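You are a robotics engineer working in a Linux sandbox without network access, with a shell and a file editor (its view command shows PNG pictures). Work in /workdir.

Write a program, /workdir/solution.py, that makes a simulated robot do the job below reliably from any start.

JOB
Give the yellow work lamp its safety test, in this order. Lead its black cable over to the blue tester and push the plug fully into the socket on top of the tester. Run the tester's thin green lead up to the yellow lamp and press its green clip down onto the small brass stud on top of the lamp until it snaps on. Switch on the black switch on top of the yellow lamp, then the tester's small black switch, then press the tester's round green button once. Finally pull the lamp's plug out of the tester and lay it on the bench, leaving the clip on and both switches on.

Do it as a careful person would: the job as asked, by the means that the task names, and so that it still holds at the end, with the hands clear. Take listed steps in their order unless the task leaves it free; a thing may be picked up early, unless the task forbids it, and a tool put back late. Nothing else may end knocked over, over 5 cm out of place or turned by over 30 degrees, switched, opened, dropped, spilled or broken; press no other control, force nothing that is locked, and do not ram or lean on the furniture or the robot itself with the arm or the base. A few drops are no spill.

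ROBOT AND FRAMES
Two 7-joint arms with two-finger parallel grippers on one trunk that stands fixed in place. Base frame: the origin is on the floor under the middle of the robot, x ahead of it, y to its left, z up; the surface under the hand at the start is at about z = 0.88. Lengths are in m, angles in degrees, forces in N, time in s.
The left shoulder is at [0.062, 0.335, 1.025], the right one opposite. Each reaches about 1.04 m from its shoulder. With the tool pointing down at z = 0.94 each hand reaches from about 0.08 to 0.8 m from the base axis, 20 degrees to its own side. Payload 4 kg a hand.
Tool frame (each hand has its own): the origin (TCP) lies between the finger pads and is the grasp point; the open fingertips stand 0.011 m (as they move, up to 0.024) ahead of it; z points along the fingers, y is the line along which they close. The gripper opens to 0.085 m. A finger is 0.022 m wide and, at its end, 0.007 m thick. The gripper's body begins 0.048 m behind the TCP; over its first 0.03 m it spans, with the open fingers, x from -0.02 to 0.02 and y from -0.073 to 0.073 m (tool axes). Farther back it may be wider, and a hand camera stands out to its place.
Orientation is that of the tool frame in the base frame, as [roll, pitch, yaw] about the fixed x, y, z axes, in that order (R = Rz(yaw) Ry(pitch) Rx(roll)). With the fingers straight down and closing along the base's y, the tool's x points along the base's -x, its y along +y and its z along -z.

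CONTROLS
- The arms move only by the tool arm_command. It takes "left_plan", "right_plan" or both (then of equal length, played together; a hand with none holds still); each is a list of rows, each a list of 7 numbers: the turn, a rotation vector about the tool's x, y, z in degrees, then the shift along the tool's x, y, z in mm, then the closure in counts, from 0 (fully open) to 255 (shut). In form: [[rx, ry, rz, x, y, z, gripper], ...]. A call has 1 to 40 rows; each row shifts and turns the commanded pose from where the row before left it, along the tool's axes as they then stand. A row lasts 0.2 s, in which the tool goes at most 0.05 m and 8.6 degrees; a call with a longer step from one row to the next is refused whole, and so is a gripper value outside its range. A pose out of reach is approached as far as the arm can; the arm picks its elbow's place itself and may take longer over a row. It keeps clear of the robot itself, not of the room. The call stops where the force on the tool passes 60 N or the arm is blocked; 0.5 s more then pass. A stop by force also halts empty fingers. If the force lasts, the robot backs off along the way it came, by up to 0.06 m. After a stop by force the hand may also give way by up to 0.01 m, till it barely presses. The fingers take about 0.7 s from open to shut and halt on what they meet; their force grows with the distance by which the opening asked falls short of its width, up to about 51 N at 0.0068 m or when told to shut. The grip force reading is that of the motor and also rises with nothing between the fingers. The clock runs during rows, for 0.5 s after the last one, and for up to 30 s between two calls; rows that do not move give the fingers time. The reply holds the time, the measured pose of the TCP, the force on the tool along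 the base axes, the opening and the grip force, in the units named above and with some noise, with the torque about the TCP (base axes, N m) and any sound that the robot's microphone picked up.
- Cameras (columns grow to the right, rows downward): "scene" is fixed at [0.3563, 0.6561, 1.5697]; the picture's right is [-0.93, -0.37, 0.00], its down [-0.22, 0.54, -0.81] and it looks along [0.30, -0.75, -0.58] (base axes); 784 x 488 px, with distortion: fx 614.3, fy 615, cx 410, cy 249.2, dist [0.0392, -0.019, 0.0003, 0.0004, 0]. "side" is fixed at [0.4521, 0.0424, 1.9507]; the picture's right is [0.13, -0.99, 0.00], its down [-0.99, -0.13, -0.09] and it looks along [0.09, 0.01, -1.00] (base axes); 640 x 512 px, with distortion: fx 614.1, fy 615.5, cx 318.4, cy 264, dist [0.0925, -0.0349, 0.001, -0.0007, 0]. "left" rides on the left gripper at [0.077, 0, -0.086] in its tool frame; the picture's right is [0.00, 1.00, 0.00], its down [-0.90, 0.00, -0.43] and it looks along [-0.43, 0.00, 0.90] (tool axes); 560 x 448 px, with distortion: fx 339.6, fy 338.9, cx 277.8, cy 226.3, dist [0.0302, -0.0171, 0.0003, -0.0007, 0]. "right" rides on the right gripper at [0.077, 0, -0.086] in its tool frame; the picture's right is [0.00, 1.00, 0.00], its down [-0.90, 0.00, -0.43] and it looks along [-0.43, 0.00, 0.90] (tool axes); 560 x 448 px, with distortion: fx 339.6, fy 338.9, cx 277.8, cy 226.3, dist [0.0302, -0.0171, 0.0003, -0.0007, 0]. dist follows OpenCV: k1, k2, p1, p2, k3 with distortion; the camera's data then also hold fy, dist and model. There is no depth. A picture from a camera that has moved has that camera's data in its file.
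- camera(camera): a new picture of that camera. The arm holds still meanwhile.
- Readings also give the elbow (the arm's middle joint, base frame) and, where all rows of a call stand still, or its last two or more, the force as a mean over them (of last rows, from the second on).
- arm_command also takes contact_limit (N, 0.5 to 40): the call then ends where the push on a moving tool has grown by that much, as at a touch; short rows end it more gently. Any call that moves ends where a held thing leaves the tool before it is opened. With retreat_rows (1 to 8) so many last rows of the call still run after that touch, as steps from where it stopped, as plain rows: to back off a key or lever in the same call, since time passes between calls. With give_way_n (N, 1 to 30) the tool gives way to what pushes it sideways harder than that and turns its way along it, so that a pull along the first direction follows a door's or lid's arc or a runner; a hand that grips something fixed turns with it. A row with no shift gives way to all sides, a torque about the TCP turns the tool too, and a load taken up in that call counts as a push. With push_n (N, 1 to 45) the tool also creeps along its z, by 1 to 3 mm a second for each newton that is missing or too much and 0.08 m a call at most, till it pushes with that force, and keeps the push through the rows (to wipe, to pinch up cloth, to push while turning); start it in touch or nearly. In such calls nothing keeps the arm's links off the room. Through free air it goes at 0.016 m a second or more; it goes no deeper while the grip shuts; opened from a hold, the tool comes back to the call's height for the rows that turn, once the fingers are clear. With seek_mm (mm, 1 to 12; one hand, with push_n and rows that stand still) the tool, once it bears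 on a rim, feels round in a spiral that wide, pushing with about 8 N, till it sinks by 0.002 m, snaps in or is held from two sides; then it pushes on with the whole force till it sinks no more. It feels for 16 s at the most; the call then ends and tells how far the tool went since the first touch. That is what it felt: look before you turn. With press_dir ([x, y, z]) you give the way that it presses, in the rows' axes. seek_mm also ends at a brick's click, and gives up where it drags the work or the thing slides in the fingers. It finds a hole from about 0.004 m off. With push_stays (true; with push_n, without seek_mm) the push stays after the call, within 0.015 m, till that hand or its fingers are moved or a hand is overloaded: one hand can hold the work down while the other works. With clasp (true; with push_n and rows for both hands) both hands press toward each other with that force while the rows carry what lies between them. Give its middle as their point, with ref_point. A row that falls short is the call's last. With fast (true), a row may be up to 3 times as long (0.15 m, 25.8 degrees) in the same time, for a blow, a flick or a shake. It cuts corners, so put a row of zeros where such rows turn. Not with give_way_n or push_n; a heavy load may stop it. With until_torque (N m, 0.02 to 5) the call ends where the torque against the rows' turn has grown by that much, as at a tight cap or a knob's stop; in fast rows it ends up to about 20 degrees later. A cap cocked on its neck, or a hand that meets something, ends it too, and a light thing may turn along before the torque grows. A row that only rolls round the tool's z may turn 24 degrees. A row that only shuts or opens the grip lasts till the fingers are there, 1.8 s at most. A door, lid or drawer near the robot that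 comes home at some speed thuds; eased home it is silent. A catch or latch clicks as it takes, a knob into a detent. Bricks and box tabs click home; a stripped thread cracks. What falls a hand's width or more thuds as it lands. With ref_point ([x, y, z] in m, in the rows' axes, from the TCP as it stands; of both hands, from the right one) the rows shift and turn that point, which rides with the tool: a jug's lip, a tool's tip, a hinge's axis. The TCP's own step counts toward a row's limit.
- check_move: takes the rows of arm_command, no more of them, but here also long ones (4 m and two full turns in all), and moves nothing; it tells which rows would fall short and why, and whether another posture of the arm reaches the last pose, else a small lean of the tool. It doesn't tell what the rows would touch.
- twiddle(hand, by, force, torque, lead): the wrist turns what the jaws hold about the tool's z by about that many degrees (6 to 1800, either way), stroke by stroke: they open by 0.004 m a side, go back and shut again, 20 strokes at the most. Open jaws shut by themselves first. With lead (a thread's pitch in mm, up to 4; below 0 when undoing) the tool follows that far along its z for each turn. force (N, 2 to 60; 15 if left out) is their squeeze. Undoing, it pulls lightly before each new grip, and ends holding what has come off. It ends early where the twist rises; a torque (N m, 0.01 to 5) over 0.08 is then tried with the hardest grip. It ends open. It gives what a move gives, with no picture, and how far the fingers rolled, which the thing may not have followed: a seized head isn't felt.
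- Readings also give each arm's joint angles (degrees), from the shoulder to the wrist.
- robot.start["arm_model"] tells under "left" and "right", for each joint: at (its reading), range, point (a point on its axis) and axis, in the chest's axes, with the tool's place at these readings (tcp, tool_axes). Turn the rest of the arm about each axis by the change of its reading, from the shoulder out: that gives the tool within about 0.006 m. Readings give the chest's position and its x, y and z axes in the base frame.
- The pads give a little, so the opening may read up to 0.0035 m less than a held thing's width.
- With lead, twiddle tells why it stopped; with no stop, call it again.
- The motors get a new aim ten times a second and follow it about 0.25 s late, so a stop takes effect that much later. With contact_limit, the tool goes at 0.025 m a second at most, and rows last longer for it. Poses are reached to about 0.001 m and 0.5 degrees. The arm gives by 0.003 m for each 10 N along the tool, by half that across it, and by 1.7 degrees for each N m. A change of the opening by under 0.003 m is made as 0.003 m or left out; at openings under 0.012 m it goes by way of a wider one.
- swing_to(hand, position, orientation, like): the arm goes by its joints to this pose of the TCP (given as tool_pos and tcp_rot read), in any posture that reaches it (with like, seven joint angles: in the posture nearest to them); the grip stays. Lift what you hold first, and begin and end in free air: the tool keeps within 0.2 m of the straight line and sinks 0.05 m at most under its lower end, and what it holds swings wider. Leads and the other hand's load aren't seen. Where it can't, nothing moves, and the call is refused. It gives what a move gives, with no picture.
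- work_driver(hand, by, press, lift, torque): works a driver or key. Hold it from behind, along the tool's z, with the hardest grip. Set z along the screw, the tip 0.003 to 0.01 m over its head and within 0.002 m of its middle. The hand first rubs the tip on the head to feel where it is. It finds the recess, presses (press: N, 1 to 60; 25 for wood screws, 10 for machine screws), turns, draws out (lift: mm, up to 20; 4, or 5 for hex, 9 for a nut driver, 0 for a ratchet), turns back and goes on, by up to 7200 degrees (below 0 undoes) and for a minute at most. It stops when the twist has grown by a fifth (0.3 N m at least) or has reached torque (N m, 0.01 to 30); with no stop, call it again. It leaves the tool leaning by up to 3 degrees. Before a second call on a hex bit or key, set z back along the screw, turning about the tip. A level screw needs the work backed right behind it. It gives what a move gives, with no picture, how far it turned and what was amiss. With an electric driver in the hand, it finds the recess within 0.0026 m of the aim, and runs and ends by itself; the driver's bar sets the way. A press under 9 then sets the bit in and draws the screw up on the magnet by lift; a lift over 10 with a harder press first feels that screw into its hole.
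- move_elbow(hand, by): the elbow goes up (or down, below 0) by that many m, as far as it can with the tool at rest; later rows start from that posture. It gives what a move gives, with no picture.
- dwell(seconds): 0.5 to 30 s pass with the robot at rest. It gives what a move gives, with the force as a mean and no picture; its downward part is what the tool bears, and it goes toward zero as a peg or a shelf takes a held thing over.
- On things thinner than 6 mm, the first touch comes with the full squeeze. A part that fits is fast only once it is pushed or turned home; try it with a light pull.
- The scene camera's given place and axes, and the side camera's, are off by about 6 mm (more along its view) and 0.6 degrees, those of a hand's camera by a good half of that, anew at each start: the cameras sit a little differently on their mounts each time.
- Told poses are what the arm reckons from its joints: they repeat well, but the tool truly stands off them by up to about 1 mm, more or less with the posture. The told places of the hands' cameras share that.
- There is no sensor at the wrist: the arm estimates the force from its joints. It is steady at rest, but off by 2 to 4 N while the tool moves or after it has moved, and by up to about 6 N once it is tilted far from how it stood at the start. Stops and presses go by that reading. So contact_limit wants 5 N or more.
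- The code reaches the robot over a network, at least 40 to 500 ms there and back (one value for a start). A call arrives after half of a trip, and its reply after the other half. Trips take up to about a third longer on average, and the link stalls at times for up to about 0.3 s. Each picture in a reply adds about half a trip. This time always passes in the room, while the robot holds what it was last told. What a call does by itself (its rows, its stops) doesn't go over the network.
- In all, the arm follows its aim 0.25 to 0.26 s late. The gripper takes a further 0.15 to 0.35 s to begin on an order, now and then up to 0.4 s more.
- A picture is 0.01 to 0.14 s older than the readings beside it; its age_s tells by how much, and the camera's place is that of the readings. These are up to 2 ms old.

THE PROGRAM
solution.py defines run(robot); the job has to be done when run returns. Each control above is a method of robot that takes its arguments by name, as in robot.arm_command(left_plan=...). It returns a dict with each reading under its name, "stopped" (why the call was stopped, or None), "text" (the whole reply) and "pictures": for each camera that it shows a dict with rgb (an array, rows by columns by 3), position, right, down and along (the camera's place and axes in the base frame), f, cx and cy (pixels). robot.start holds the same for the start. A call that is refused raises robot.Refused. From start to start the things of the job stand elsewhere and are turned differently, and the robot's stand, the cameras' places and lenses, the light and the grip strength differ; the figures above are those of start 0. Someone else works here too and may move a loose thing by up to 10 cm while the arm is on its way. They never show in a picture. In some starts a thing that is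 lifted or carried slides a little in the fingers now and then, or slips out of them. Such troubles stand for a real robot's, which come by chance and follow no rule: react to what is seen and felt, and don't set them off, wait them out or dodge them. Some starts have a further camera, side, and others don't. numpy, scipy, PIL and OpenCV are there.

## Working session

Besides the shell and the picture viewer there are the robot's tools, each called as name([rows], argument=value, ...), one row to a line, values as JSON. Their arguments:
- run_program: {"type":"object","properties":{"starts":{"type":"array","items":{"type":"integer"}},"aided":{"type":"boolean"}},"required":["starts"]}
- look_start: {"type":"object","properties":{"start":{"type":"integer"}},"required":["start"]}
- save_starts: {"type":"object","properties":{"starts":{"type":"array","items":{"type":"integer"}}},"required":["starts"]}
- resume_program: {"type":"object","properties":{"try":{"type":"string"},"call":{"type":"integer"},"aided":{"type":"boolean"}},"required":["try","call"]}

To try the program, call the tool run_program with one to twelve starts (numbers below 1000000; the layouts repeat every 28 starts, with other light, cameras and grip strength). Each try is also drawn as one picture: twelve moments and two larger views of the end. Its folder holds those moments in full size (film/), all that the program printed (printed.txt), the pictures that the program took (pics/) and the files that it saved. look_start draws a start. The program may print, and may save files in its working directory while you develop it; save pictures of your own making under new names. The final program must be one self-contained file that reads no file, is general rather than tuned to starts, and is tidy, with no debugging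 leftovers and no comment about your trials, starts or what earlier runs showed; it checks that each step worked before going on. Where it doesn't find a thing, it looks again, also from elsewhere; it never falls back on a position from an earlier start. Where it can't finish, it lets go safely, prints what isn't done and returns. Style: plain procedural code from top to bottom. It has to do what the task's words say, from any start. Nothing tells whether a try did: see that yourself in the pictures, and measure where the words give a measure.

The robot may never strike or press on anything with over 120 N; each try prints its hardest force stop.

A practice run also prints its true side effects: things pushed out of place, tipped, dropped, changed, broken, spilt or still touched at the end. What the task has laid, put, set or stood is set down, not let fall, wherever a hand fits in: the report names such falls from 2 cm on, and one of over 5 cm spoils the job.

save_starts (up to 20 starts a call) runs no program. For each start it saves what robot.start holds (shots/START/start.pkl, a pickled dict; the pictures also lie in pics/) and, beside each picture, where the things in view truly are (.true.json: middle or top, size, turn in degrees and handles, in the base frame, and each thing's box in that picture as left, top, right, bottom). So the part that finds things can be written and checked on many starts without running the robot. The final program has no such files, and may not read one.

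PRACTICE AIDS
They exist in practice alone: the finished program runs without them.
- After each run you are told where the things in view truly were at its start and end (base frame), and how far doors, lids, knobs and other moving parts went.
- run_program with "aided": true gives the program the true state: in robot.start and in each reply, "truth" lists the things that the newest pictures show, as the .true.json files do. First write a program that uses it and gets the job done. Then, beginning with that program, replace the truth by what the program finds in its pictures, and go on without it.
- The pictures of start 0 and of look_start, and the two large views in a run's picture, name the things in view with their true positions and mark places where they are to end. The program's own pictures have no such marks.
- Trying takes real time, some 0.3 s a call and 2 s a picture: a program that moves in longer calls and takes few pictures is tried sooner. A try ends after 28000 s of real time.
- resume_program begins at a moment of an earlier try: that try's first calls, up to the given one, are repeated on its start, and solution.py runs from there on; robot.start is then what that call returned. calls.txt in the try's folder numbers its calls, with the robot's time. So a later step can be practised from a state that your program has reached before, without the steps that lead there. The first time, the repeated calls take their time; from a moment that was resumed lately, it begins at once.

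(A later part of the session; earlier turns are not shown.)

```bash
cd /workdir; cat dev/parts/00_head.py dev/parts/10_geometry.py dev/parts/20_arm.py dev/parts/30_room.py
```

```text
"""Safety test of the yellow work lamp, for a robot with two arms.

All lengths are in metres, angles in degrees and forces in newtons. Poses are 4 x 4 matrices in the base frame.
"""
import itertools
import math

import cv2
import numpy as np
from scipy.optimize import least_squares
from scipy.spatial.distance import cdist
from scipy.spatial.transform import Rotation

HANDS = ("left", "right")
UP = np.array([0.0, 0.0, 1.0])
BENCH_Z = 0.88
OPEN = 0.085
WRIST_TO_TCP = 0.3095
CAMERA_PLACE = np.array([0.077, 0.0, -0.086])
CAMERA_SIGHT = np.array([-0.34, 0.0, 0.94])

# The tester's frame lies on the bench under its socket; the tester is bolted to the bench.
BENCH_TOP = ((-0.25, -0.45, -0.1), (0.335, 0.7, 0.4))
FIXTURES = {
    "tester": ((-0.082, -0.062, 0.0), (0.082, 0.202, 0.061)),
    "plate": ((-0.1, -0.08, 0.0), (0.1, 0.222, 0.008)),
    "socket": ((-0.043, -0.043, 0.0), (0.043, 0.043, 0.097)),
    "tester switch": ((-0.05, 0.15, 0.0), (-0.01, 0.17, 0.082)),
    "button": ((-0.043, 0.092, 0.0), (-0.017, 0.118, 0.07)),
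    "wall": ((0.335, -2.0, 0.0), (0.6, 1.0, 1.0)),
    "shelf": ((0.104, -2.0, 0.537), (0.6, 0.72, 0.8)),
    "free outlet": ((0.295, 0.247, 0.112), (0.4, 0.343, 0.208)),
    "tester's outlet": ((0.265, -0.025, 0.09), (0.4, 0.075, 0.208)),
    "lamp's outlet": ((0.265, 0.515, 0.09), (0.4, 0.615, 0.208)),
    "heat gun": ((-0.125, -0.48, 0.0), (0.2, -0.345, 0.37)),
    "heat gun's lead": ((0.15, -0.42, 0.0), (0.4, -0.165, 0.26)),
}

# A lamp's frame lies on the bench under its middle; x points to the stud, y to its back.
LAMP_PARTS = {
    "head": ((-0.061, -0.026, 0.0), (0.061, 0.026, 0.17)),
    "yoke": ((-0.08, -0.016, 0.0), (0.08, 0.016, 0.135)),
    "foot": ((-0.07, -0.052, 0.0), (0.07, 0.052, 0.014)),
    "switch": ((-0.008, -0.016, 0.17), (0.008, 0.016, 0.193)),
}

# The plug's frame lies in the middle of its body; the pins point along -z and the cable leaves along -y.
PLUG_HALF = np.array([0.0177, 0.0197, 0.0134])
PIN_TIPS = np.array([[-0.0095, 0, -0.031], [0.0095, 0, -0.031]])

# Places in the frames of the tester and of the lamp.
SOCKET = np.array([0.0, 0.0, 0.097])
PLUG_HOME = np.array([0.0, 0.0, 0.109])
BUTTON = np.array([-0.03, 0.105, 0.068])
DISPLAY = np.array([0.04, 0.125, 0.062])
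TESTER_PIVOT = np.array([-0.03, 0.16, 0.061])
LEAD_START = np.array([-0.05, 0.21, 0.03])
LAMP_PIVOT = np.array([0.0, 0.0, 0.171])
STUD = np.array([0.04, 0.0, 0.172])
CLIP_HOME = np.array([0.04, 0.0, 0.191])

# Poses of the left hand for a look over the whole bench (position, heading, tilt); the right hand mirrors them.
SURVEY = (((0.45, 0.23, 1.19), 80, 15), ((0.45, 0.2, 1.21), 0, 10),
          ((0.5, 0.19, 1.25), -30, 35), ((0.45, 0.25, 1.27), -10, 52))

known = {}


# ---------------------------------------------------------------- geometry

def unit(vector):
    vector = np.asarray(vector, float)
    return vector / np.maximum(np.linalg.norm(vector, axis=-1, keepdims=True), 1e-12)


def wrapped(degrees):
    return (degrees + 180.0) % 360.0 - 180.0


def bearing(vector):
    """Compass angle of a vector's horizontal part, in degrees."""
    return np.degrees(np.arctan2(vector[..., 1], vector[..., 0]))


def level(degrees):
    """The horizontal unit vector with this bearing."""
    return np.array([math.cos(math.radians(degrees)), math.sin(math.radians(degrees)), 0.0])


def angle_between(first, second):
    return np.degrees(np.arccos(np.clip(np.sum(unit(first) * unit(second), axis=-1), -1, 1)))


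def turn(axis, degrees):
    return Rotation.from_rotvec(unit(axis) * math.radians(degrees)).as_matrix()


def frame(rotation=np.eye(3), position=(0, 0, 0)):
    pose = np.eye(4)
    pose[:3, :3] = rotation
    pose[:3, 3] = position
    return pose


def small_move(six):
    """The pose made of a shift (m) and a rotation vector (rad)."""
    return frame(Rotation.from_rotvec(six[3:]).as_matrix(), six[:3])


def shifted(pose, by):
    return frame(position=by) @ pose


def backed(pose, distance):
    """A tool pose drawn back along its fingers."""
    return pose @ frame(position=(0, 0, -distance))


def placed(pose, points):
    return np.asarray(points, float) @ pose[:3, :3].T + pose[:3, 3]


def inverse(pose):
    return frame(pose[:3, :3].T, -pose[:3, :3].T @ pose[:3, 3])


def turn_between(first, second):
    trace = np.sum(first[..., :3, :3] * second[..., :3, :3], axis=(-2, -1))
    return np.degrees(np.arccos(np.clip((trace - 1) / 2, -1, 1)))


def distance_between(first, second):
    return np.linalg.norm(first[..., :3, 3] - second[..., :3, 3], axis=-1)


def tool_pose(position, heading, tilt, roll=0.0):
    """Fingers leaning by tilt toward heading; with no roll the camera is on the upper side."""
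    down = np.diag([1.0, -1.0, -1.0])
    return frame(turn(UP, heading) @ turn([0, 1, 0], -tilt) @ down @ turn(UP, roll), position)


def between(first, second, shares):
    """Poses on the straight way from first to second; both may be stacks of poses."""
    first, second = np.broadcast_arrays(first, second)
    spin = Rotation.from_matrix(np.swapaxes(first[..., :3, :3], -1, -2) @ second[..., :3, :3]).as_rotvec()
    poses = []
    for share in shares:
        pose = first + share * (second - first)
        pose[..., :3, :3] = first[..., :3, :3] @ Rotation.from_rotvec(spin * share).as_matrix()
        poses.append(pose)
    return poses


def box(pose, low, high):
    """An obstacle: a box between two corners given in the axes of pose."""
    low, high = np.array(low, float), np.array(high, float)
    return inverse(pose @ frame(position=(low + high) / 2)), (high - low) / 2


def box_distance(obstacle, points):
    to_box, half = obstacle
    beyond = np.abs(placed(to_box, points)) - half
    return np.linalg.norm(np.maximum(beyond, 0), axis=-1) + np.minimum(beyond.max(axis=-1), 0)


# ---------------------------------------------------------------- model of the arms

def arm_chain(hand, angles):
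    """Tool poses, joint points and joint axes for a stack of joint angles."""
    model = known["model"][hand]
    count = len(angles)
    rotation, origin = np.tile(np.eye(3), (count, 1, 1)), np.tile(known["chest"], (count, 1))
    points, axes = np.empty((count, 7, 3)), np.empty((count, 7, 3))
    for joint in range(7):
        point, axis = np.array(model["point"][joint]), unit(model["axis"][joint])
        points[:, joint], axes[:, joint] = rotation @ point + origin, rotation @ axis
        angle = np.radians(angles[:, joint] - model["at"][joint])[:, None, None]
        skew = np.cross(np.eye(3), axis)
        rotation = rotation @ (np.eye(3) + np.sin(angle) * skew + (1 - np.cos(angle)) * (skew @ skew))
        origin = points[:, joint] - rotation @ point
    tool = np.tile(np.eye(4), (count, 1, 1))
    tool[:, :3, :3] = rotation @ unit(model["tool_axes"]).T
    tool[:, :3, 3] = rotation @ model["tcp"] + origin
    return tool, points, axes


def jacobian(tool, points, axes):
    return np.concatenate([np.cross(axes, tool[:, None, :3, 3] - points), axes], axis=2).transpose(0, 2, 1)


def pose_error(tool, goal):
    spin = goal[:, :3, :3] @ tool[:, :3, :3].transpose(0, 2, 1)
    return np.hstack([goal[:, :3, 3] - tool[:, :3, 3], Rotation.from_matrix(spin).as_rotvec()])


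def step_joints(hand, angles, goal, rounds):
    """Joint angles nearer to the goal poses by the least joint motion, as the arm chooses them."""
    for _ in range(rounds):
        tool, points, axes = arm_chain(hand, angles)
        slope = jacobian(tool, points, axes)
        pull = np.linalg.solve(slope @ slope.transpose(0, 2, 1) + 1e-4 * np.eye(6), pose_error(tool, goal)[..., None])
        change = np.degrees(slope.transpose(0, 2, 1) @ pull)[..., 0]
        angles = angles + change / np.maximum(1, np.abs(change).max(axis=1, keepdims=True) / 25)
    return angles


def elbow_up(hand, goal):
    """Joint angles for a stack of tool poses, with the elbow above the line from shoulder to wrist."""
    _, points, _ = arm_chain(hand, np.zeros((1, 7)))
    upper, fore = np.linalg.norm(points[0, 3] - points[0, 1]), np.linalg.norm(points[0, 5] - points[0, 3])
    line = goal[:, :3, 3] - WRIST_TO_TCP * goal[:, :3, 2] - points[0, 1]
    span = np.clip(np.linalg.norm(line, axis=1), 0.2, upper + fore - 0.004)
    angles = np.zeros((len(goal), 7))
    angles[:, 0] = -bearing(line) if hand == "left" else bearing(line)
    angles[:, 1] = angle_between(line, UP) - np.degrees(np.arccos((upper**2 + span**2 - fore**2) / (2 * upper * span)))
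    angles[:, 3] = 180 - np.degrees(np.arccos((upper**2 + fore**2 - span**2) / (2 * upper * fore)))
    angles[:, 5] = 45.0
    for _ in range(12):
        tool, points, axes = arm_chain(hand, angles)
        wrist = axes[:, 4:].transpose(0, 2, 1)
        normal = wrist.transpose(0, 2, 1) @ wrist + 0.02 * np.eye(3)
        change = np.degrees(np.linalg.solve(normal, wrist.transpose(0, 2, 1) @ pose_error(tool, goal)[:, 3:, None]))
        angles[:, 4:] += np.clip(change[..., 0], -35, 35)
    return step_joints(hand, angles, goal, 5)


def elbow_aside(points):
    """How far the elbow stands off the upright plane through shoulder and wrist."""
    return np.abs(np.sum((points[:, 3] - points[:, 1]) * unit(np.cross(points[:, 5] - points[:, 1], UP)), axis=1))


def tip_reach(width):
    """How far the fingertips stand ahead of the TCP at this opening."""
    return 0.024 - 0.013 * (width / OPEN) ** 2.3


def hand_balls(width):
    """Balls (x, y, z, radius) in the tool frame that cover the hand at this opening."""
    tip, half = tip_reach(width), width / 2
    finger = [(x, half + 0.004, tip - back, 0.004) for x in (-0.007, 0.007) for back in (0.004, 0.016, 0.03)]
    finger += [(0, half + 0.013, tip - 0.036, 0.014), (0, 0.5 * half + 0.028, tip - 0.058, 0.02),
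               (0, 0.25 * half + 0.042, -0.07, 0.021), (0.06, 0.027, -0.172, 0.034), (-0.048, 0.01, -0.1, 0.021)]
    body = [(0, 0, -0.075, 0.032), (0, 0, -0.11, 0.042), (0.083, 0, -0.098, 0.025), (-0.048, 0, -0.125, 0.027)]
    body += [(0, 0, z, 0.048) for z in (-0.15, -0.19, -0.23, -0.27)]
    return np.array(finger + [(x, -y, z, radius) for x, y, z, radius in finger] + body)


def arm_balls(tool, points, width, load=None):
    """Centres and radii of balls that cover hand, load and arm, for stacks of postures."""
    balls = hand_balls(width) if load is None else np.vstack([hand_balls(width), load])
    centres = [balls[:, :3] @ tool[:, :3, :3].transpose(0, 2, 1) + tool[:, None, :3, 3]]
    radii = [balls[:, 3]]
    for first, last, sizes in ((1, 3, (0.055, 0.05, 0.05, 0.05, 0.055, 0.07)), (3, 5, (0.06, 0.047, 0.045, 0.05, 0.06))):
        share = np.linspace(0, 1, len(sizes) + 1)[1:, None]
        centres.append(points[:, None, first] * (1 - share) + points[:, None, last] * share)
        radii.append(sizes)
    return np.concatenate(centres, axis=1), np.concatenate(radii)


# ---------------------------------------------------------------- what the arms must keep off

def named_boxes():
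    """Boxes round the furniture and round the things found so far, with some room to spare."""
    boxes = {"bench": box(frame(), (0.24, -2, 0.7), (1.2, 0.7, BENCH_Z)),
             "trunk": box(frame(), (-0.2, -0.42, 0.7), (0.17, 0.42, 0.9))}
    if "tester" in known:
        for name, (low, high) in FIXTURES.items():
            boxes[name] = box(known["tester"], low, high)
    for name in ("lamp", "other lamp"):
        if name in known:
            spare = 0.0 if name == "lamp" else 0.012
            for part, (low, high) in LAMP_PARTS.items():
                boxes[f"{name} {part}"] = box(known[name], np.array(low) - spare, np.array(high) + spare)
    if "clip" in known:
        boxes["clip"] = box(known["clip"], (-0.0115, -0.0115, -0.017), (0.0115, 0.0115, 0.018))
    if "plug" in known:
        boxes["plug"] = box(known["plug"], -PLUG_HALF - 0.002, PLUG_HALF + 0.002)
    return boxes


def obstacles(leave_out=()):
    return [obstacle for name, obstacle in named_boxes().items() if name not in leave_out]


def boxes_of(*words):
    return [obstacle for name, obstacle in named_boxes().items() if name.endswith(words)]


def room_at(points, boxes):
    return np.min([box_distance(obstacle, points) for obstacle in boxes], axis=0)


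def clearance(hand, angles, width, load=None, leave_out=()):
    """Least room between the arm and anything else for a stack of postures; negative past a joint's limit."""
    tool, points, _ = arm_chain(hand, angles)
    centres, radii = arm_balls(tool, points, width, load)
    room = (room_at(centres, obstacles(leave_out)) - radii).min(axis=1)
    if "other arm" not in leave_out:
        other = other_hand(hand)
        other_tool, other_points, _ = arm_chain(other, joints(other)[None])
        other_centres, other_radii = arm_balls(other_tool, other_points, OPEN)
        big = other_radii > 0.012
        gaps = cdist(centres.reshape(-1, 3), other_centres[0, big]) - other_radii[big]
        room = np.minimum(room, (gaps.min(axis=1).reshape(len(angles), -1) - radii).min(axis=1) - 0.025)
    limits = np.array(known["model"][hand]["range"]) + [3, -3]
    limits[3, 0] = 16.0
    outside = ((angles < limits[:, 0]) | (angles > limits[:, 1])).any(axis=1)
    return np.where(outside, -1.0, room)


def awkwardness(hand, poses, width, load=None, leave_out=()):
    """A cost for each of these tool poses with the elbow up; infinite where it is blocked or out of reach."""
    cost = np.full(len(poses), np.inf)
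    wrist = poses[:, :3, 3] - WRIST_TO_TCP * poses[:, :3, 2]
    near = np.flatnonzero((np.linalg.norm(wrist - shoulder(hand), axis=1) < 0.725) & (poses[:, 2, 2] < 0.3))
    if len(near):
        angles = elbow_up(hand, poses[near])
        room = clearance(hand, angles, width, load, leave_out)
        fine = np.abs(pose_error(arm_chain(hand, angles)[0], poses[near])).max(axis=1) < 0.001
        fine &= (np.abs(angles[:, 5]) > 12) & (room > 0.001)
        strains = [1 - room / 0.025, 1.5 - angles[:, 3] / 35, angles[:, 3] / 15 - 7.3, np.abs(angles[:, 4]) / 50 - 0.7,
                   np.minimum(1.8 - angles[:, 5] / 22, 1.9), np.abs(angles[:, 6]) / 50 - 2]
        cost[near[fine]] = (np.maximum(strains, 0) ** 2).sum(axis=0)[fine]
    return cost


def effort(hand, poses):
    """A cost for the leverage that an upright push or pull at these tool poses has on shoulder and wrist."""
    reach = np.linalg.norm(poses[:, :2, 3] - shoulder(hand)[:2], axis=1)
    return (reach / 0.6) ** 4 + 4 * (1 - poses[:, 2, 2] ** 2) ** 2


def trace(hand, routes, width, load=None, leave_out=()):
    """Plays routes (lists of poses from the present one on) on the model; gives a cost each, infinite if blocked."""
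    routes = np.asarray(routes)
    angles = np.tile(joints(hand), (len(routes), 1))
    first = arm_chain(hand, angles[:1])[0][0]
    least = min(0.001, clearance(hand, angles[:1], width, load, leave_out)[0] - 0.001)
    cost, alive, behind = np.zeros(len(routes)), np.arange(len(routes)), np.tile(first, (len(routes), 1, 1))
    for leg in range(routes.shape[1]):
        error = pose_error(behind, routes[:, leg])
        length = np.linalg.norm(error[:, :3], axis=1) + 0.15 * np.linalg.norm(error[:, 3:], axis=1)
        steps = int(length[alive].max() / 0.02) + 1
        for goal in between(behind, routes[:, leg], np.arange(1, steps + 1) / steps):
            moved = step_joints(hand, angles[alive], goal[alive], 3)
            room = clearance(hand, moved, width, load, leave_out)
            tool, points, _ = arm_chain(hand, moved)
            fine = np.abs(pose_error(tool, goal[alive])).max(axis=1) < 0.002
            swing = np.abs(moved - angles[alive]).max(axis=1)
            cramped = np.clip(1 - room / 0.04, 0, 1) ** 2 + np.clip(1 - moved[:, 3] / 30, 0, 1)
            cramped += np.clip(1 - np.abs(moved[:, 5]) / 25, 0, 1) + (elbow_aside(points) / 0.25) ** 2
            cost[alive] += length[alive] / steps * (1 + 6 * cramped) + 0.002 * swing
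            angles[alive] = moved
            alive = alive[fine & (room > least) & (swing < 25)]
            if not len(alive):
                return np.full(len(routes), np.inf)
        behind = routes[:, leg]
    return np.where(np.isin(np.arange(len(routes)), alive), cost, np.inf)


def detours(hand, goal, count, spread):
    """Routes to goal over two poses on the way, scattered round the straight way and round the joints' way."""
    start, random = aim(hand), known["random"]
    shares = np.array([[1 / 3], [2 / 3]])
    by_joints = arm_chain(hand, joints(hand) * (1 - shares) + elbow_up(hand, goal[None]) * shares)[0]
    ways = [np.array(between(start, goal, shares[:, 0])), by_joints]
    routes = [[*way, goal] for way in ways]
    for index in range(count):
        size = spread * random.uniform(0.15, 1)
        common = random.normal(0, 0.08, 3) + [-0.03, 0, 0.08]
        vias = []
        for via, end in zip(ways[index % 2], (start, goal)):
            near_end = via[:3, 3] + random.uniform(0, 1) * (end[:3, 3] - via[:3, 3])
            spin = Rotation.from_rotvec(size * random.normal(0, 0.25, 3)).as_matrix()
            vias.append(frame(spin @ via[:3, :3], near_end + size * (common + random.normal(0, 0.04, 3))))
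        routes.append([*vias, goal])
    return np.array(routes)
```

```bash
cd /workdir; cat dev/parts/40_motion.py dev/parts/50_camera.py dev/parts/55_vision.py
```

```text
# ---------------------------------------------------------------- moving the arms

def other_hand(hand):
    return HANDS[hand == "left"]


def shoulder(hand):
    return np.array(known["model"][hand]["point"][1]) + known["chest"]


def joints(hand):
    return np.array(known["reading"][f"{hand}_joint angles"], float)


def measured(hand):
    reading = known["reading"]
    rotation = Rotation.from_euler("xyz", reading[f"{hand}_tcp_rot"], degrees=True).as_matrix()
    return frame(rotation, reading[f"{hand}_tool_pos"])


def aim(hand):
    """The pose that the hand was last told to take."""
    return known["aim"][hand]


def force(hand):
    return np.array(known["reading"][f"{hand}_wrist_force"], float)


def opening(hand):
    return known["reading"][f"{hand}_width"]


def call(control, **arguments):
    """Uses one of the robot's controls and keeps the readings and the sounds of its reply."""
    reply = getattr(known["robot"], control)(**arguments)
    known["sounds"] += [line for line in reply["text"].splitlines() if line.startswith("heard")]
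    if control != "camera":
        known["reading"] = reply
    return reply


def listen():
    known["sounds"] = []


def heard(sound):
    """Whether there was such a sound since listening began."""
    return any(sound in line for line in known["sounds"])


def plan_of(hand, rows):
    return {f"{hand}_plan": [[float(value) for value in row] + [known["closure"][hand]] for row in rows]}


def send(hand, rows, **options):
    """Plays rows on one hand; tells whether they ran to their end."""
    for first in range(0, len(rows), 40):
        call("arm_command", **plan_of(hand, rows[first:first + 40]), **options)
        if known["reading"]["stopped"] or "push_n" in options:
            known["aim"][hand] = measured(hand)
            return not known["reading"]["stopped"]
    return True


def rows_along(start, poses, pace):
    rows = []
    for goal in poses:
        shift = goal[:3, 3] - start[:3, 3]
        spin = Rotation.from_matrix(start[:3, :3].T @ goal[:3, :3]).as_rotvec(degrees=True)
        count = int(max(np.linalg.norm(shift) / pace, np.linalg.norm(spin) / min(8.0, 300 * pace))) + 1
        for pose in between(start, goal, np.arange(count) / count):
            rows.append(np.r_[spin / count, 1000 * pose[:3, :3].T @ shift / count])
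        start = goal
    return rows


def move(hand, *poses, pace=0.035, **options):
    """Straight moves through these poses, at pace metres a row; tells whether nothing stopped them."""
    rows = rows_along(aim(hand), poses, pace)
    known["aim"][hand] = poses[-1]
    return send(hand, rows + [np.zeros(6)], **options)


def move_both(goals):
    """Straight moves of both hands at once, well above the bench."""
    rows = {hand: rows_along(aim(hand), [goals[hand]], 0.04) for hand in HANDS}
    count = max(map(len, rows.values())) + 1
    plans = [plan_of(hand, rows[hand] + [np.zeros(6)] * (count - len(rows[hand]))) for hand in HANDS]
    call("arm_command", **plans[0], **plans[1])
    known["aim"] = {hand: measured(hand) if known["reading"]["stopped"] else goals[hand] for hand in HANDS}


def off_aim(hand):
    return distance_between(aim(hand), measured(hand)) > 0.003 or turn_between(aim(hand), measured(hand)) > 1.5


def forget_strain(hand):
    """In free air: lets the arm catch up with its aim, or else makes the aim agree with the arm."""
    if off_aim(hand):
        send(hand, [np.zeros(6)] * 3)
    if off_aim(hand):
        known["aim"][hand] = measured(hand)


def settle_at(hand, goal, pace=0.015):
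    """Moves to a pose in free air and takes out what the arm misses it by."""
    move(hand, goal, pace=pace)
    for _ in range(2):
        if distance_between(goal, measured(hand)) < 0.0009 and turn_between(goal, measured(hand)) < 0.9:
            break
        move(hand, between(aim(hand), aim(hand) @ inverse(measured(hand)) @ goal, [0.75])[0])


def want_fingers(hand, width):
    """Sets the opening that the next rows ask for."""
    known["closure"][hand] = int(np.clip(round(255 * (1 - width / OPEN)), 0, 255))


def set_fingers(hand, width):
    want_fingers(hand, width)
    send(hand, [np.zeros(6)])


def press(hand, push, rows=7, **options):
    """Pushes straight down with this force."""
    down = -aim(hand)[2, :3]
    send(hand, [np.zeros(6)] * rows, push_n=push, press_dir=down.tolist(), **options)


def press_till_snap(hand, pushes):
    """Presses harder and harder till something snaps in, then eases off; tells whether it did."""
    for push in pushes:
        if not heard("snap"):
            press(hand, push)
    if not heard("snap") and force(hand)[2] > 38:
        send(hand, [np.r_[0, 0, 0, -aim(hand)[2, :3]]] * 5 + [np.zeros(6)] * 2)
    press(hand, 2, rows=5)
    return heard("snap")


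def raise_elbow(hand):
    ideal = arm_chain(hand, elbow_up(hand, aim(hand)[None]))[1][0, 3]
    elbow = np.array(known["reading"][f"{hand}_elbow"])
    if np.linalg.norm(ideal - elbow) > 0.06 and ideal[2] - elbow[2] > 0.005:
        try:
            call("move_elbow", hand=hand, by=float(ideal[2] - elbow[2]))
        except known["robot"].Refused:
            return


def travel(hand, goal, load=None, leave_out=(), pace=0.04, extra_cost=None):
    """Takes the hand to a pose by a way that is clear of everything known; tells whether it got there."""
    forget_strain(hand)
    width = max(opening(hand), OPEN * (1 - known["closure"][hand] / 255))
    for count, spread in ((40, 0.7), (200, 1.3), (400, 1.8)):
        routes = detours(hand, goal, count, spread)
        cost = trace(hand, routes, width, load, leave_out)
        if extra_cost:
            cost = cost + [extra_cost(route) for route in routes]
        if np.isfinite(cost.min()):
            if not move(hand, *routes[np.argmin(cost)], pace=pace):
                return False
            raise_elbow(hand)
            forget_strain(hand)
            if 0.003 < distance_between(goal, aim(hand)) < 0.03:
                move(hand, goal, pace=0.01)
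            return distance_between(goal, measured(hand)) < 0.008
    return False


def mirrored(hand, position, heading, tilt):
    """A pose of the left hand, or its mirror image for the right one."""
    side = 1 if hand == "left" else -1
    return tool_pose(np.array(position) * [1, side, 1], side * heading, tilt)


def rest_pose(hand):
    return mirrored(hand, (0.42, 0.36, 1.27), 0, 35)


def swing(hand, goal, angles):
    """Takes the hand to a pose by its joints, in the posture nearest to these angles, if the arm can."""
    orientation = Rotation.from_matrix(goal[:3, :3]).as_euler("xyz", degrees=True)
    try:
        call("swing_to", hand=hand, position=goal[:3, 3].tolist(), orientation=orientation.tolist(), like=angles.tolist())
    except known["robot"].Refused:
        return
    known["aim"][hand] = measured(hand) if known["reading"]["stopped"] else goal


def swing_to_rest(hand):
    """Swings a hand that is well above the bench to its rest, in the posture with the elbow up."""
    swing(hand, rest_pose(hand), elbow_up(hand, rest_pose(hand)[None])[0])
    forget_strain(hand)


def swing_elbow_in(hand):
    """Swings the elbow inward with the tool at rest; that shares an upward pull out among the shoulder's joints."""
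    goal, angles = aim(hand), joints(hand)[None]
    upright = elbow_up(hand, goal[None])[0]
    for _ in range(6):
        for _ in range(4):
            free = np.linalg.svd(jacobian(*arm_chain(hand, angles))[0])[2][-1]
            angles = step_joints(hand, angles + 6 * np.sign(free[0]) * free, goal[None], 2)
        if joints(hand)[0] - upright[0] > 41 or clearance(hand, angles, opening(hand))[0] < 0.005:
            break
        swing(hand, goal, angles[0])
    forget_strain(hand)


def park(hand):
    """Takes an empty hand back to its rest."""
    goal = rest_pose(hand)
    if (distance_between(aim(hand), goal) > 0.01 or turn_between(aim(hand), goal) > 3) and not travel(hand, goal):
        return False
    if np.abs(joints(hand) - elbow_up(hand, goal[None])[0]).max() > 20:
        swing_to_rest(hand)
    return True


# ---------------------------------------------------------------- cameras

def take_picture(camera):
    """A new view: the picture, the camera's corrected pose and, for a hand camera, the hand's state."""
    view = dict(call("camera", camera=camera)["pictures"][camera], camera=camera)
    view["told"] = frame(unit([view["right"], view["down"], view["along"]]).T, view["position"])
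    view["pose"] = view["told"] @ known["mount error"].get(camera, np.eye(4))
    view["screens"] = [screen for hand in HANDS for screen in hand_boxes(hand, camera)]
    if camera in HANDS:
        view["tool"] = measured(camera)
    if camera not in known["gain"]:
        balance(view)
    return view


def project(view, points):
    local = (np.asarray(points, float) - view["pose"][:3, 3]) @ view["pose"][:3, :3]
    depth = np.maximum(local[..., 2], 1e-3)
    x, y = np.clip(local[..., 0] / depth, -1.5, 1.5), np.clip(local[..., 1] / depth, -1.5, 1.5)
    k1, k2, p1, p2, k3 = view.get("dist", np.zeros(5))
    square = x * x + y * y
    scale = 1 + square * (k1 + square * (k2 + square * k3))
    return np.stack([view["f"] * (x * scale + 2 * p1 * x * y + p2 * (square + 2 * x * x)) + view["cx"],
                     view.get("fy", view["f"]) * (y * scale + p1 * (square + 2 * y * y) + 2 * p2 * x * y) + view["cy"]], -1)


def camera_rays(view, pixels):
    """Directions of these pixels in the camera's own axes."""
    lens = np.array([[view["f"], 0, view["cx"]], [0, view.get("fy", view["f"]), view["cy"]], [0, 0, 1]])
    flat = cv2.undistortPoints(np.asarray(pixels, float).reshape(-1, 1, 2), lens, np.array(view.get("dist", np.zeros(5))))
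    return unit(np.c_[flat[:, 0], np.ones(len(flat))])


def on_plane(pose, rays, height):
    """Where rays from a camera pose meet a level plane."""
    rays = rays @ pose[:3, :3].T
    return pose[:3, 3] + rays * ((height - pose[2, 3]) / rays[:, 2])[:, None]


def sample(image, pixels):
    """Image values at a grid or list of pixel positions; zero outside the picture."""
    grid = np.asarray(pixels, np.float32).reshape(len(pixels), -1, 2)
    return cv2.remap(np.asarray(image, np.float32), grid[..., 0], grid[..., 1], cv2.INTER_LINEAR)


def viewing_pose(target, distance, heading, tilt, roll=0.0):
    """The tool pose from which the hand camera has target in clear view, just beyond the fingertips."""
    pose = tool_pose(target, heading, tilt, roll)
    return shifted(pose, -pose[:3, :3] @ (CAMERA_PLACE + distance * CAMERA_SIGHT))


def calibrate(hand, views):
    """Finds how the hand camera sits on its mount, from the grain of the bench as seen from several poses."""
    finder = cv2.SIFT_create(1500, contrastThreshold=0.008)
    features = []
    for view in views:
        spots, looks = finder.detectAndCompute(cv2.cvtColor(view["rgb"], cv2.COLOR_RGB2GRAY), None)
        features.append((camera_rays(view, [spot.pt for spot in spots]), looks))
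    pairs = []
    for first, second in itertools.combinations(range(len(views)), 2):
        matches = cv2.BFMatcher(crossCheck=True).match(features[first][1], features[second][1])
        rays = features[first][0][[m.queryIdx for m in matches]], features[second][0][[m.trainIdx for m in matches]]
        gap = on_plane(views[first]["told"], rays[0], BENCH_Z) - on_plane(views[second]["told"], rays[1], BENCH_Z)
        close = np.linalg.norm(gap, axis=1) < 0.02
        pairs.append((views[first]["told"], rays[0][close], views[second]["told"], rays[1][close]))

    def misfit(guess):
        error, height = small_move(guess[:6]), BENCH_Z + guess[6]
        gaps = [(on_plane(one @ error, rays, height) - on_plane(two @ error, others, height))[:, :2].ravel()
                for one, rays, two, others in pairs]
        return np.concatenate(gaps + [guess * [0.1, 0.1, 0.1, 0.05, 0.05, 0.05, 0.2]])

    guess = np.zeros(7)
    for scale in (0.004, 0.0015, 0.0005):
        guess = least_squares(misfit, guess, loss="cauchy", f_scale=scale, x_scale=0.001).x
    known["mount error"][hand] = small_move(guess[:6])
    for view in views:
        view["pose"] = view["told"] @ known["mount error"][hand]


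# ---------------------------------------------------------------- finding shapes in pictures

def tone(view, colour):
    """How much each pixel has this colour, with 0.5 as the borderline; the bench serves as the white balance."""
    if colour not in view:
        red, green, blue = np.moveaxis(view["rgb"] * known["gain"][view["camera"]], -1, 0)
        most, least = np.maximum.reduce([red, green, blue]), np.minimum.reduce([red, green, blue])
        excess = {"black": lambda: (128 - 2 * most + least - 2 * np.maximum(blue - red - 10, 0)) / 110,
                  "yellow": lambda: ((np.minimum(red, green) - blue) / (green + 20) - 0.41) / 0.35,
                  "green": lambda: ((green - np.maximum(red, blue)) / (green + 20) - 0.13) / 0.42,
                  "blue": lambda: ((blue - red) / (blue + 20) - 0.25) / 0.45,
                  "red": lambda: ((red - np.maximum(green, blue)) / (red + 20) - 0.42) / 0.2}
        view[colour] = np.clip(0.5 + excess[colour](), -1.0, 1.1).astype(np.float32)
    return view[colour]


def in_picture(view, pixels, border=2):
    height, width = view["rgb"].shape[:2]
    return ((pixels > border) & (pixels < np.array([width, height]) - 1 - border)).all(axis=-1)


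def grid(xs, ys, height):
    return np.stack(np.broadcast_arrays(xs[:, None], ys[None], height), axis=-1)


def balance(view):
    """Sets a camera's colour gains from a view that is mostly bench."""
    pixels = project(view, grid(np.arange(0.4, 0.86, 0.01), np.arange(-0.4, 0.45, 0.01), BENCH_Z))
    colours = sample(view["rgb"], pixels)[in_picture(view, pixels)]
    wood = colours[(colours[:, 0] > np.maximum(colours[:, 1], 90)) & (colours[:, 1] > 0.9 * colours[:, 2])]
    gain = np.array([205, 170, 145]) / np.median(wood, axis=0) if len(wood) > 50 else np.full(3, 1.15)
    known["gain"][view["camera"]] = gain.astype(np.float32)


def hand_boxes(hand, camera):
    """Boxes round the parts of a hand that can hide things from a camera."""
    tip, half = tip_reach(opening(hand)), opening(hand) / 2
    parts = [((-0.0125, half - 0.0012, tip - 0.04), (0.0125, half + 0.009, tip + 0.0015)),
             ((-0.02, half - 0.001, -0.06), (0.02, half + 0.035, tip - 0.034))]
    boxes = [box(measured(hand) @ frame(turn(UP, side)), low, high) for side in (0, 180) for low, high in parts]
    if camera != hand:
        boxes += [box(measured(hand), (-0.045, -0.06, -0.3), (0.045, 0.06, -0.055)),
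                  box(measured(hand), (0.0, -0.035, -0.13), (0.105, 0.035, -0.08))]
    return boxes


def hidden(origin, points, boxes):
    """Which points cannot be seen from origin for these boxes."""
    covered = np.zeros(np.shape(points)[:-1], bool)
    for to_box, half in boxes:
        start = placed(to_box, origin)
        step = placed(to_box, points) - start + 1e-12
        low, high = (-half - start) / step, (half - start) / step
        enter, leave = np.minimum(low, high).max(axis=-1), np.maximum(low, high).min(axis=-1)
        covered |= (enter < leave) & (enter < 1) & (leave > 0)
    return covered


def over_bench(points):
    if "tester" not in known:
        return np.ones(points.shape[:-1], bool)
    return box_distance(box(known["tester"], *BENCH_TOP), points) < 0


def likely_places(views, colour, heights, size, count=1, solids=()):
    """Level poses where a patch of this colour and size (length, width) stands out in most views, the best first.

    It is not sought within the solids, which are boxes, nor expected in views where they hide it.
    """
    cell = min(0.005, size[1] / 6)
    xs, ys = np.arange(0.27, 1.02, cell), np.arange(-0.55, 0.66, cell)
    rim = np.arange(-size[0] / 2 - 0.025, size[0] / 2 + 0.025, cell)
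    rim = grid(rim - rim.mean(), rim - rim.mean(), 0.0)
    found = []
    for height in heights:
        points, shown, seen = grid(xs, ys, height), 0.0, 0.0
        free = over_bench(points) & (room_at(points, solids) > size[1] / 4 if solids else True)
        for view in views:
            pixels = project(view, points)
            visible = in_picture(view, pixels) & free
            if "tool" in view:
                visible &= (pixels[..., 1] < view["cy"] + 55) | (np.abs(pixels[..., 0] - view["cx"]) < 100)
            visible[visible] = ~hidden(view["pose"][:3, 3], points[visible], solids)
            shown = shown + visible * np.clip(2 * sample(tone(view, colour), pixels) - 0.5, 0, 1)
            seen = seen + visible
        share = (shown / np.maximum(seen, min(2.3, len(views)))).astype(np.float32) ** 2
        for yaw in range(0, 180, 10) if size[0] > size[1] else [0]:
            beyond = (np.abs(rim @ turn(UP, yaw))[..., :2] - np.array(size) / 2).max(axis=-1)
            inner, outer = beyond < -0.002, (beyond > 0.008) & (beyond < 0.022)
            score = cv2.filter2D(share, -1, inner / inner.sum() - outer / outer.sum())
            for _ in range(count):
                best = np.unravel_index(np.argmax(score), score.shape)
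                found.append((score[best], frame(turn(UP, yaw), points[best])))
                score[np.linalg.norm(points - points[best], axis=-1) < 0.04] = 0
    places = []
    for score, pose in sorted(found, key=lambda entry: -entry[0]):
        if score > 0.12 and all(np.linalg.norm(pose[:2, 3] - other[:2, 3]) > 0.03 for other in places):
            places.append(pose)
    return places[:count]


def rounded_box(half, radius, middle=(0, 0, 0)):
    round_off = unit([step for step in itertools.product(range(4), repeat=3) if sum(step) == 3])
    return np.vstack([(np.array(half) - radius + radius * round_off) * signs
                      for signs in itertools.product((-1, 1), repeat=3)]) + middle


def rod(axis, *rings):
    """Corners of a turned body: each ring is its middle and its radius."""
    across = unit(np.cross(axis, [0.6, 0.48, 0.64]))
    spokes = np.array([turn(axis, degrees) @ across for degrees in range(0, 360, 15)])
    return np.vstack([middle + radius * spokes for middle, radius in rings])


def outline(view, parts, pose, spacing):
    """Points on the visible silhouette of a thing made of convex parts (in its own frame), and their normals."""
    hulls = []
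    for part in parts:
        flat = project(view, placed(pose, part))
        order = cv2.convexHull(flat.astype(np.float32), returnPoints=False)[:, 0]
        order = np.r_[order, order[0]]
        hulls.append((part[order], flat[order], unit(np.diff(flat[order], axis=0))[:, ::-1] * [1, -1]))
    points, normals = [], []
    for hull in hulls:
        corners, flat, outward = hull
        run_up = np.r_[0, np.cumsum(np.linalg.norm(np.diff(flat, axis=0), axis=1))]
        at = np.arange(0, run_up[-1] - 1e-6, max(spacing, run_up[-1] / 250))
        spots = np.stack([np.interp(at, run_up, column) for column in corners.T], axis=-1)
        pixels = project(view, placed(pose, spots))
        free = in_picture(view, pixels, 5)
        for other in hulls:
            if other is not hull:
                free &= ((pixels[:, None] - other[1][:-1]) * other[2]).sum(axis=-1).max(axis=1) > 1.5
        points.append(spots[free])
        normals.append(outward[np.searchsorted(run_up, at, "right") - 1][free])
    points, normals = np.vstack(points), np.vstack(normals)
    visible = ~hidden(view["pose"][:3, 3], placed(pose, points), view["screens"])
    return points[visible], normals[visible]


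def edges_near(view, colour, pixels, normals, reach):
    """How far out along each normal the colour ends (px), and whether it ends within reach at all."""
    steps = np.arange(-reach - 2, reach + 2.1, 0.5)
    profile = sample(tone(view, colour), pixels[:, None] + steps[:, None] * normals[:, None])
    fall = profile[:, :-6] - profile[:, 6:]
    proper = (profile[:, :-6] > 0.25) & (profile[:, 6:] < 0.5) & (fall > 0.25)
    merit = (proper * fall / (1 + (steps[3:-3] / reach) ** 2))[:, 1:-1]
    rows, best = np.arange(len(pixels)), np.argmax(merit, axis=1) + 1
    before, peak, after = fall[rows, best - 1], fall[rows, best], fall[rows, best + 1]
    fine = np.clip(0.5 * (after - before) / np.maximum(2 * peak - before - after, 1e-3), -1.5, 1.5)
    return steps[best + 3] + 0.5 * fine, merit.max(axis=1) > 0


def fit(views, shape, pose, leeway, reaches=(12, 8, 5, 3, 2)):
    """Moves a shape till its silhouette lies on the edges of its colour; gives the pose and the share that does.

    leeway is how far the pose may be off, as a shift (m) and a turn (degrees) in the shape's own axes.
    """
    colour, parts, floor = shape
    scale, first, guess, share = np.array(leeway) * np.r_[np.ones(3), np.radians(np.ones(3))], pose, np.zeros(6), 0.0
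    for reach in reaches:
        slopes, gaps, total = [], [], 0
        nudged = np.array([first @ small_move(scale * (guess + step)) for step in 1e-3 * np.eye(6)])
        for view in views:
            points, normals = outline(view, parts, pose, 2.0)
            points, normals = points[points[:, 2] > floor], normals[points[:, 2] > floor]
            if len(points):
                pixels = project(view, placed(pose, points))
                gap, found = edges_near(view, colour, pixels, normals, reach)
                moved = project(view, points @ nudged[:, :3, :3].transpose(0, 2, 1) + nudged[:, None, :3, 3])
                slopes.append((1e3 * (moved - pixels) * normals).sum(axis=-1).T[found])
                gaps.append(gap[found])
                total += len(points)
        if sum(map(len, gaps)) < 15:
            return pose, 0.0
        slopes, gaps, change = np.vstack(slopes), np.concatenate(gaps), np.zeros(6)
        for _ in range(4):
            weighted = slopes.T * 0.3 / (1 + ((gaps - slopes @ change) / (0.35 * reach)) ** 2)
            change = np.linalg.solve(weighted @ slopes + np.eye(6), weighted @ gaps - guess)
        guess = guess + change
        pose = first @ small_move(scale * guess)
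        share = np.exp(-0.5 * ((gaps - slopes @ change) / 1.1) ** 2).sum() / max(total, 40)
    return pose, share
```

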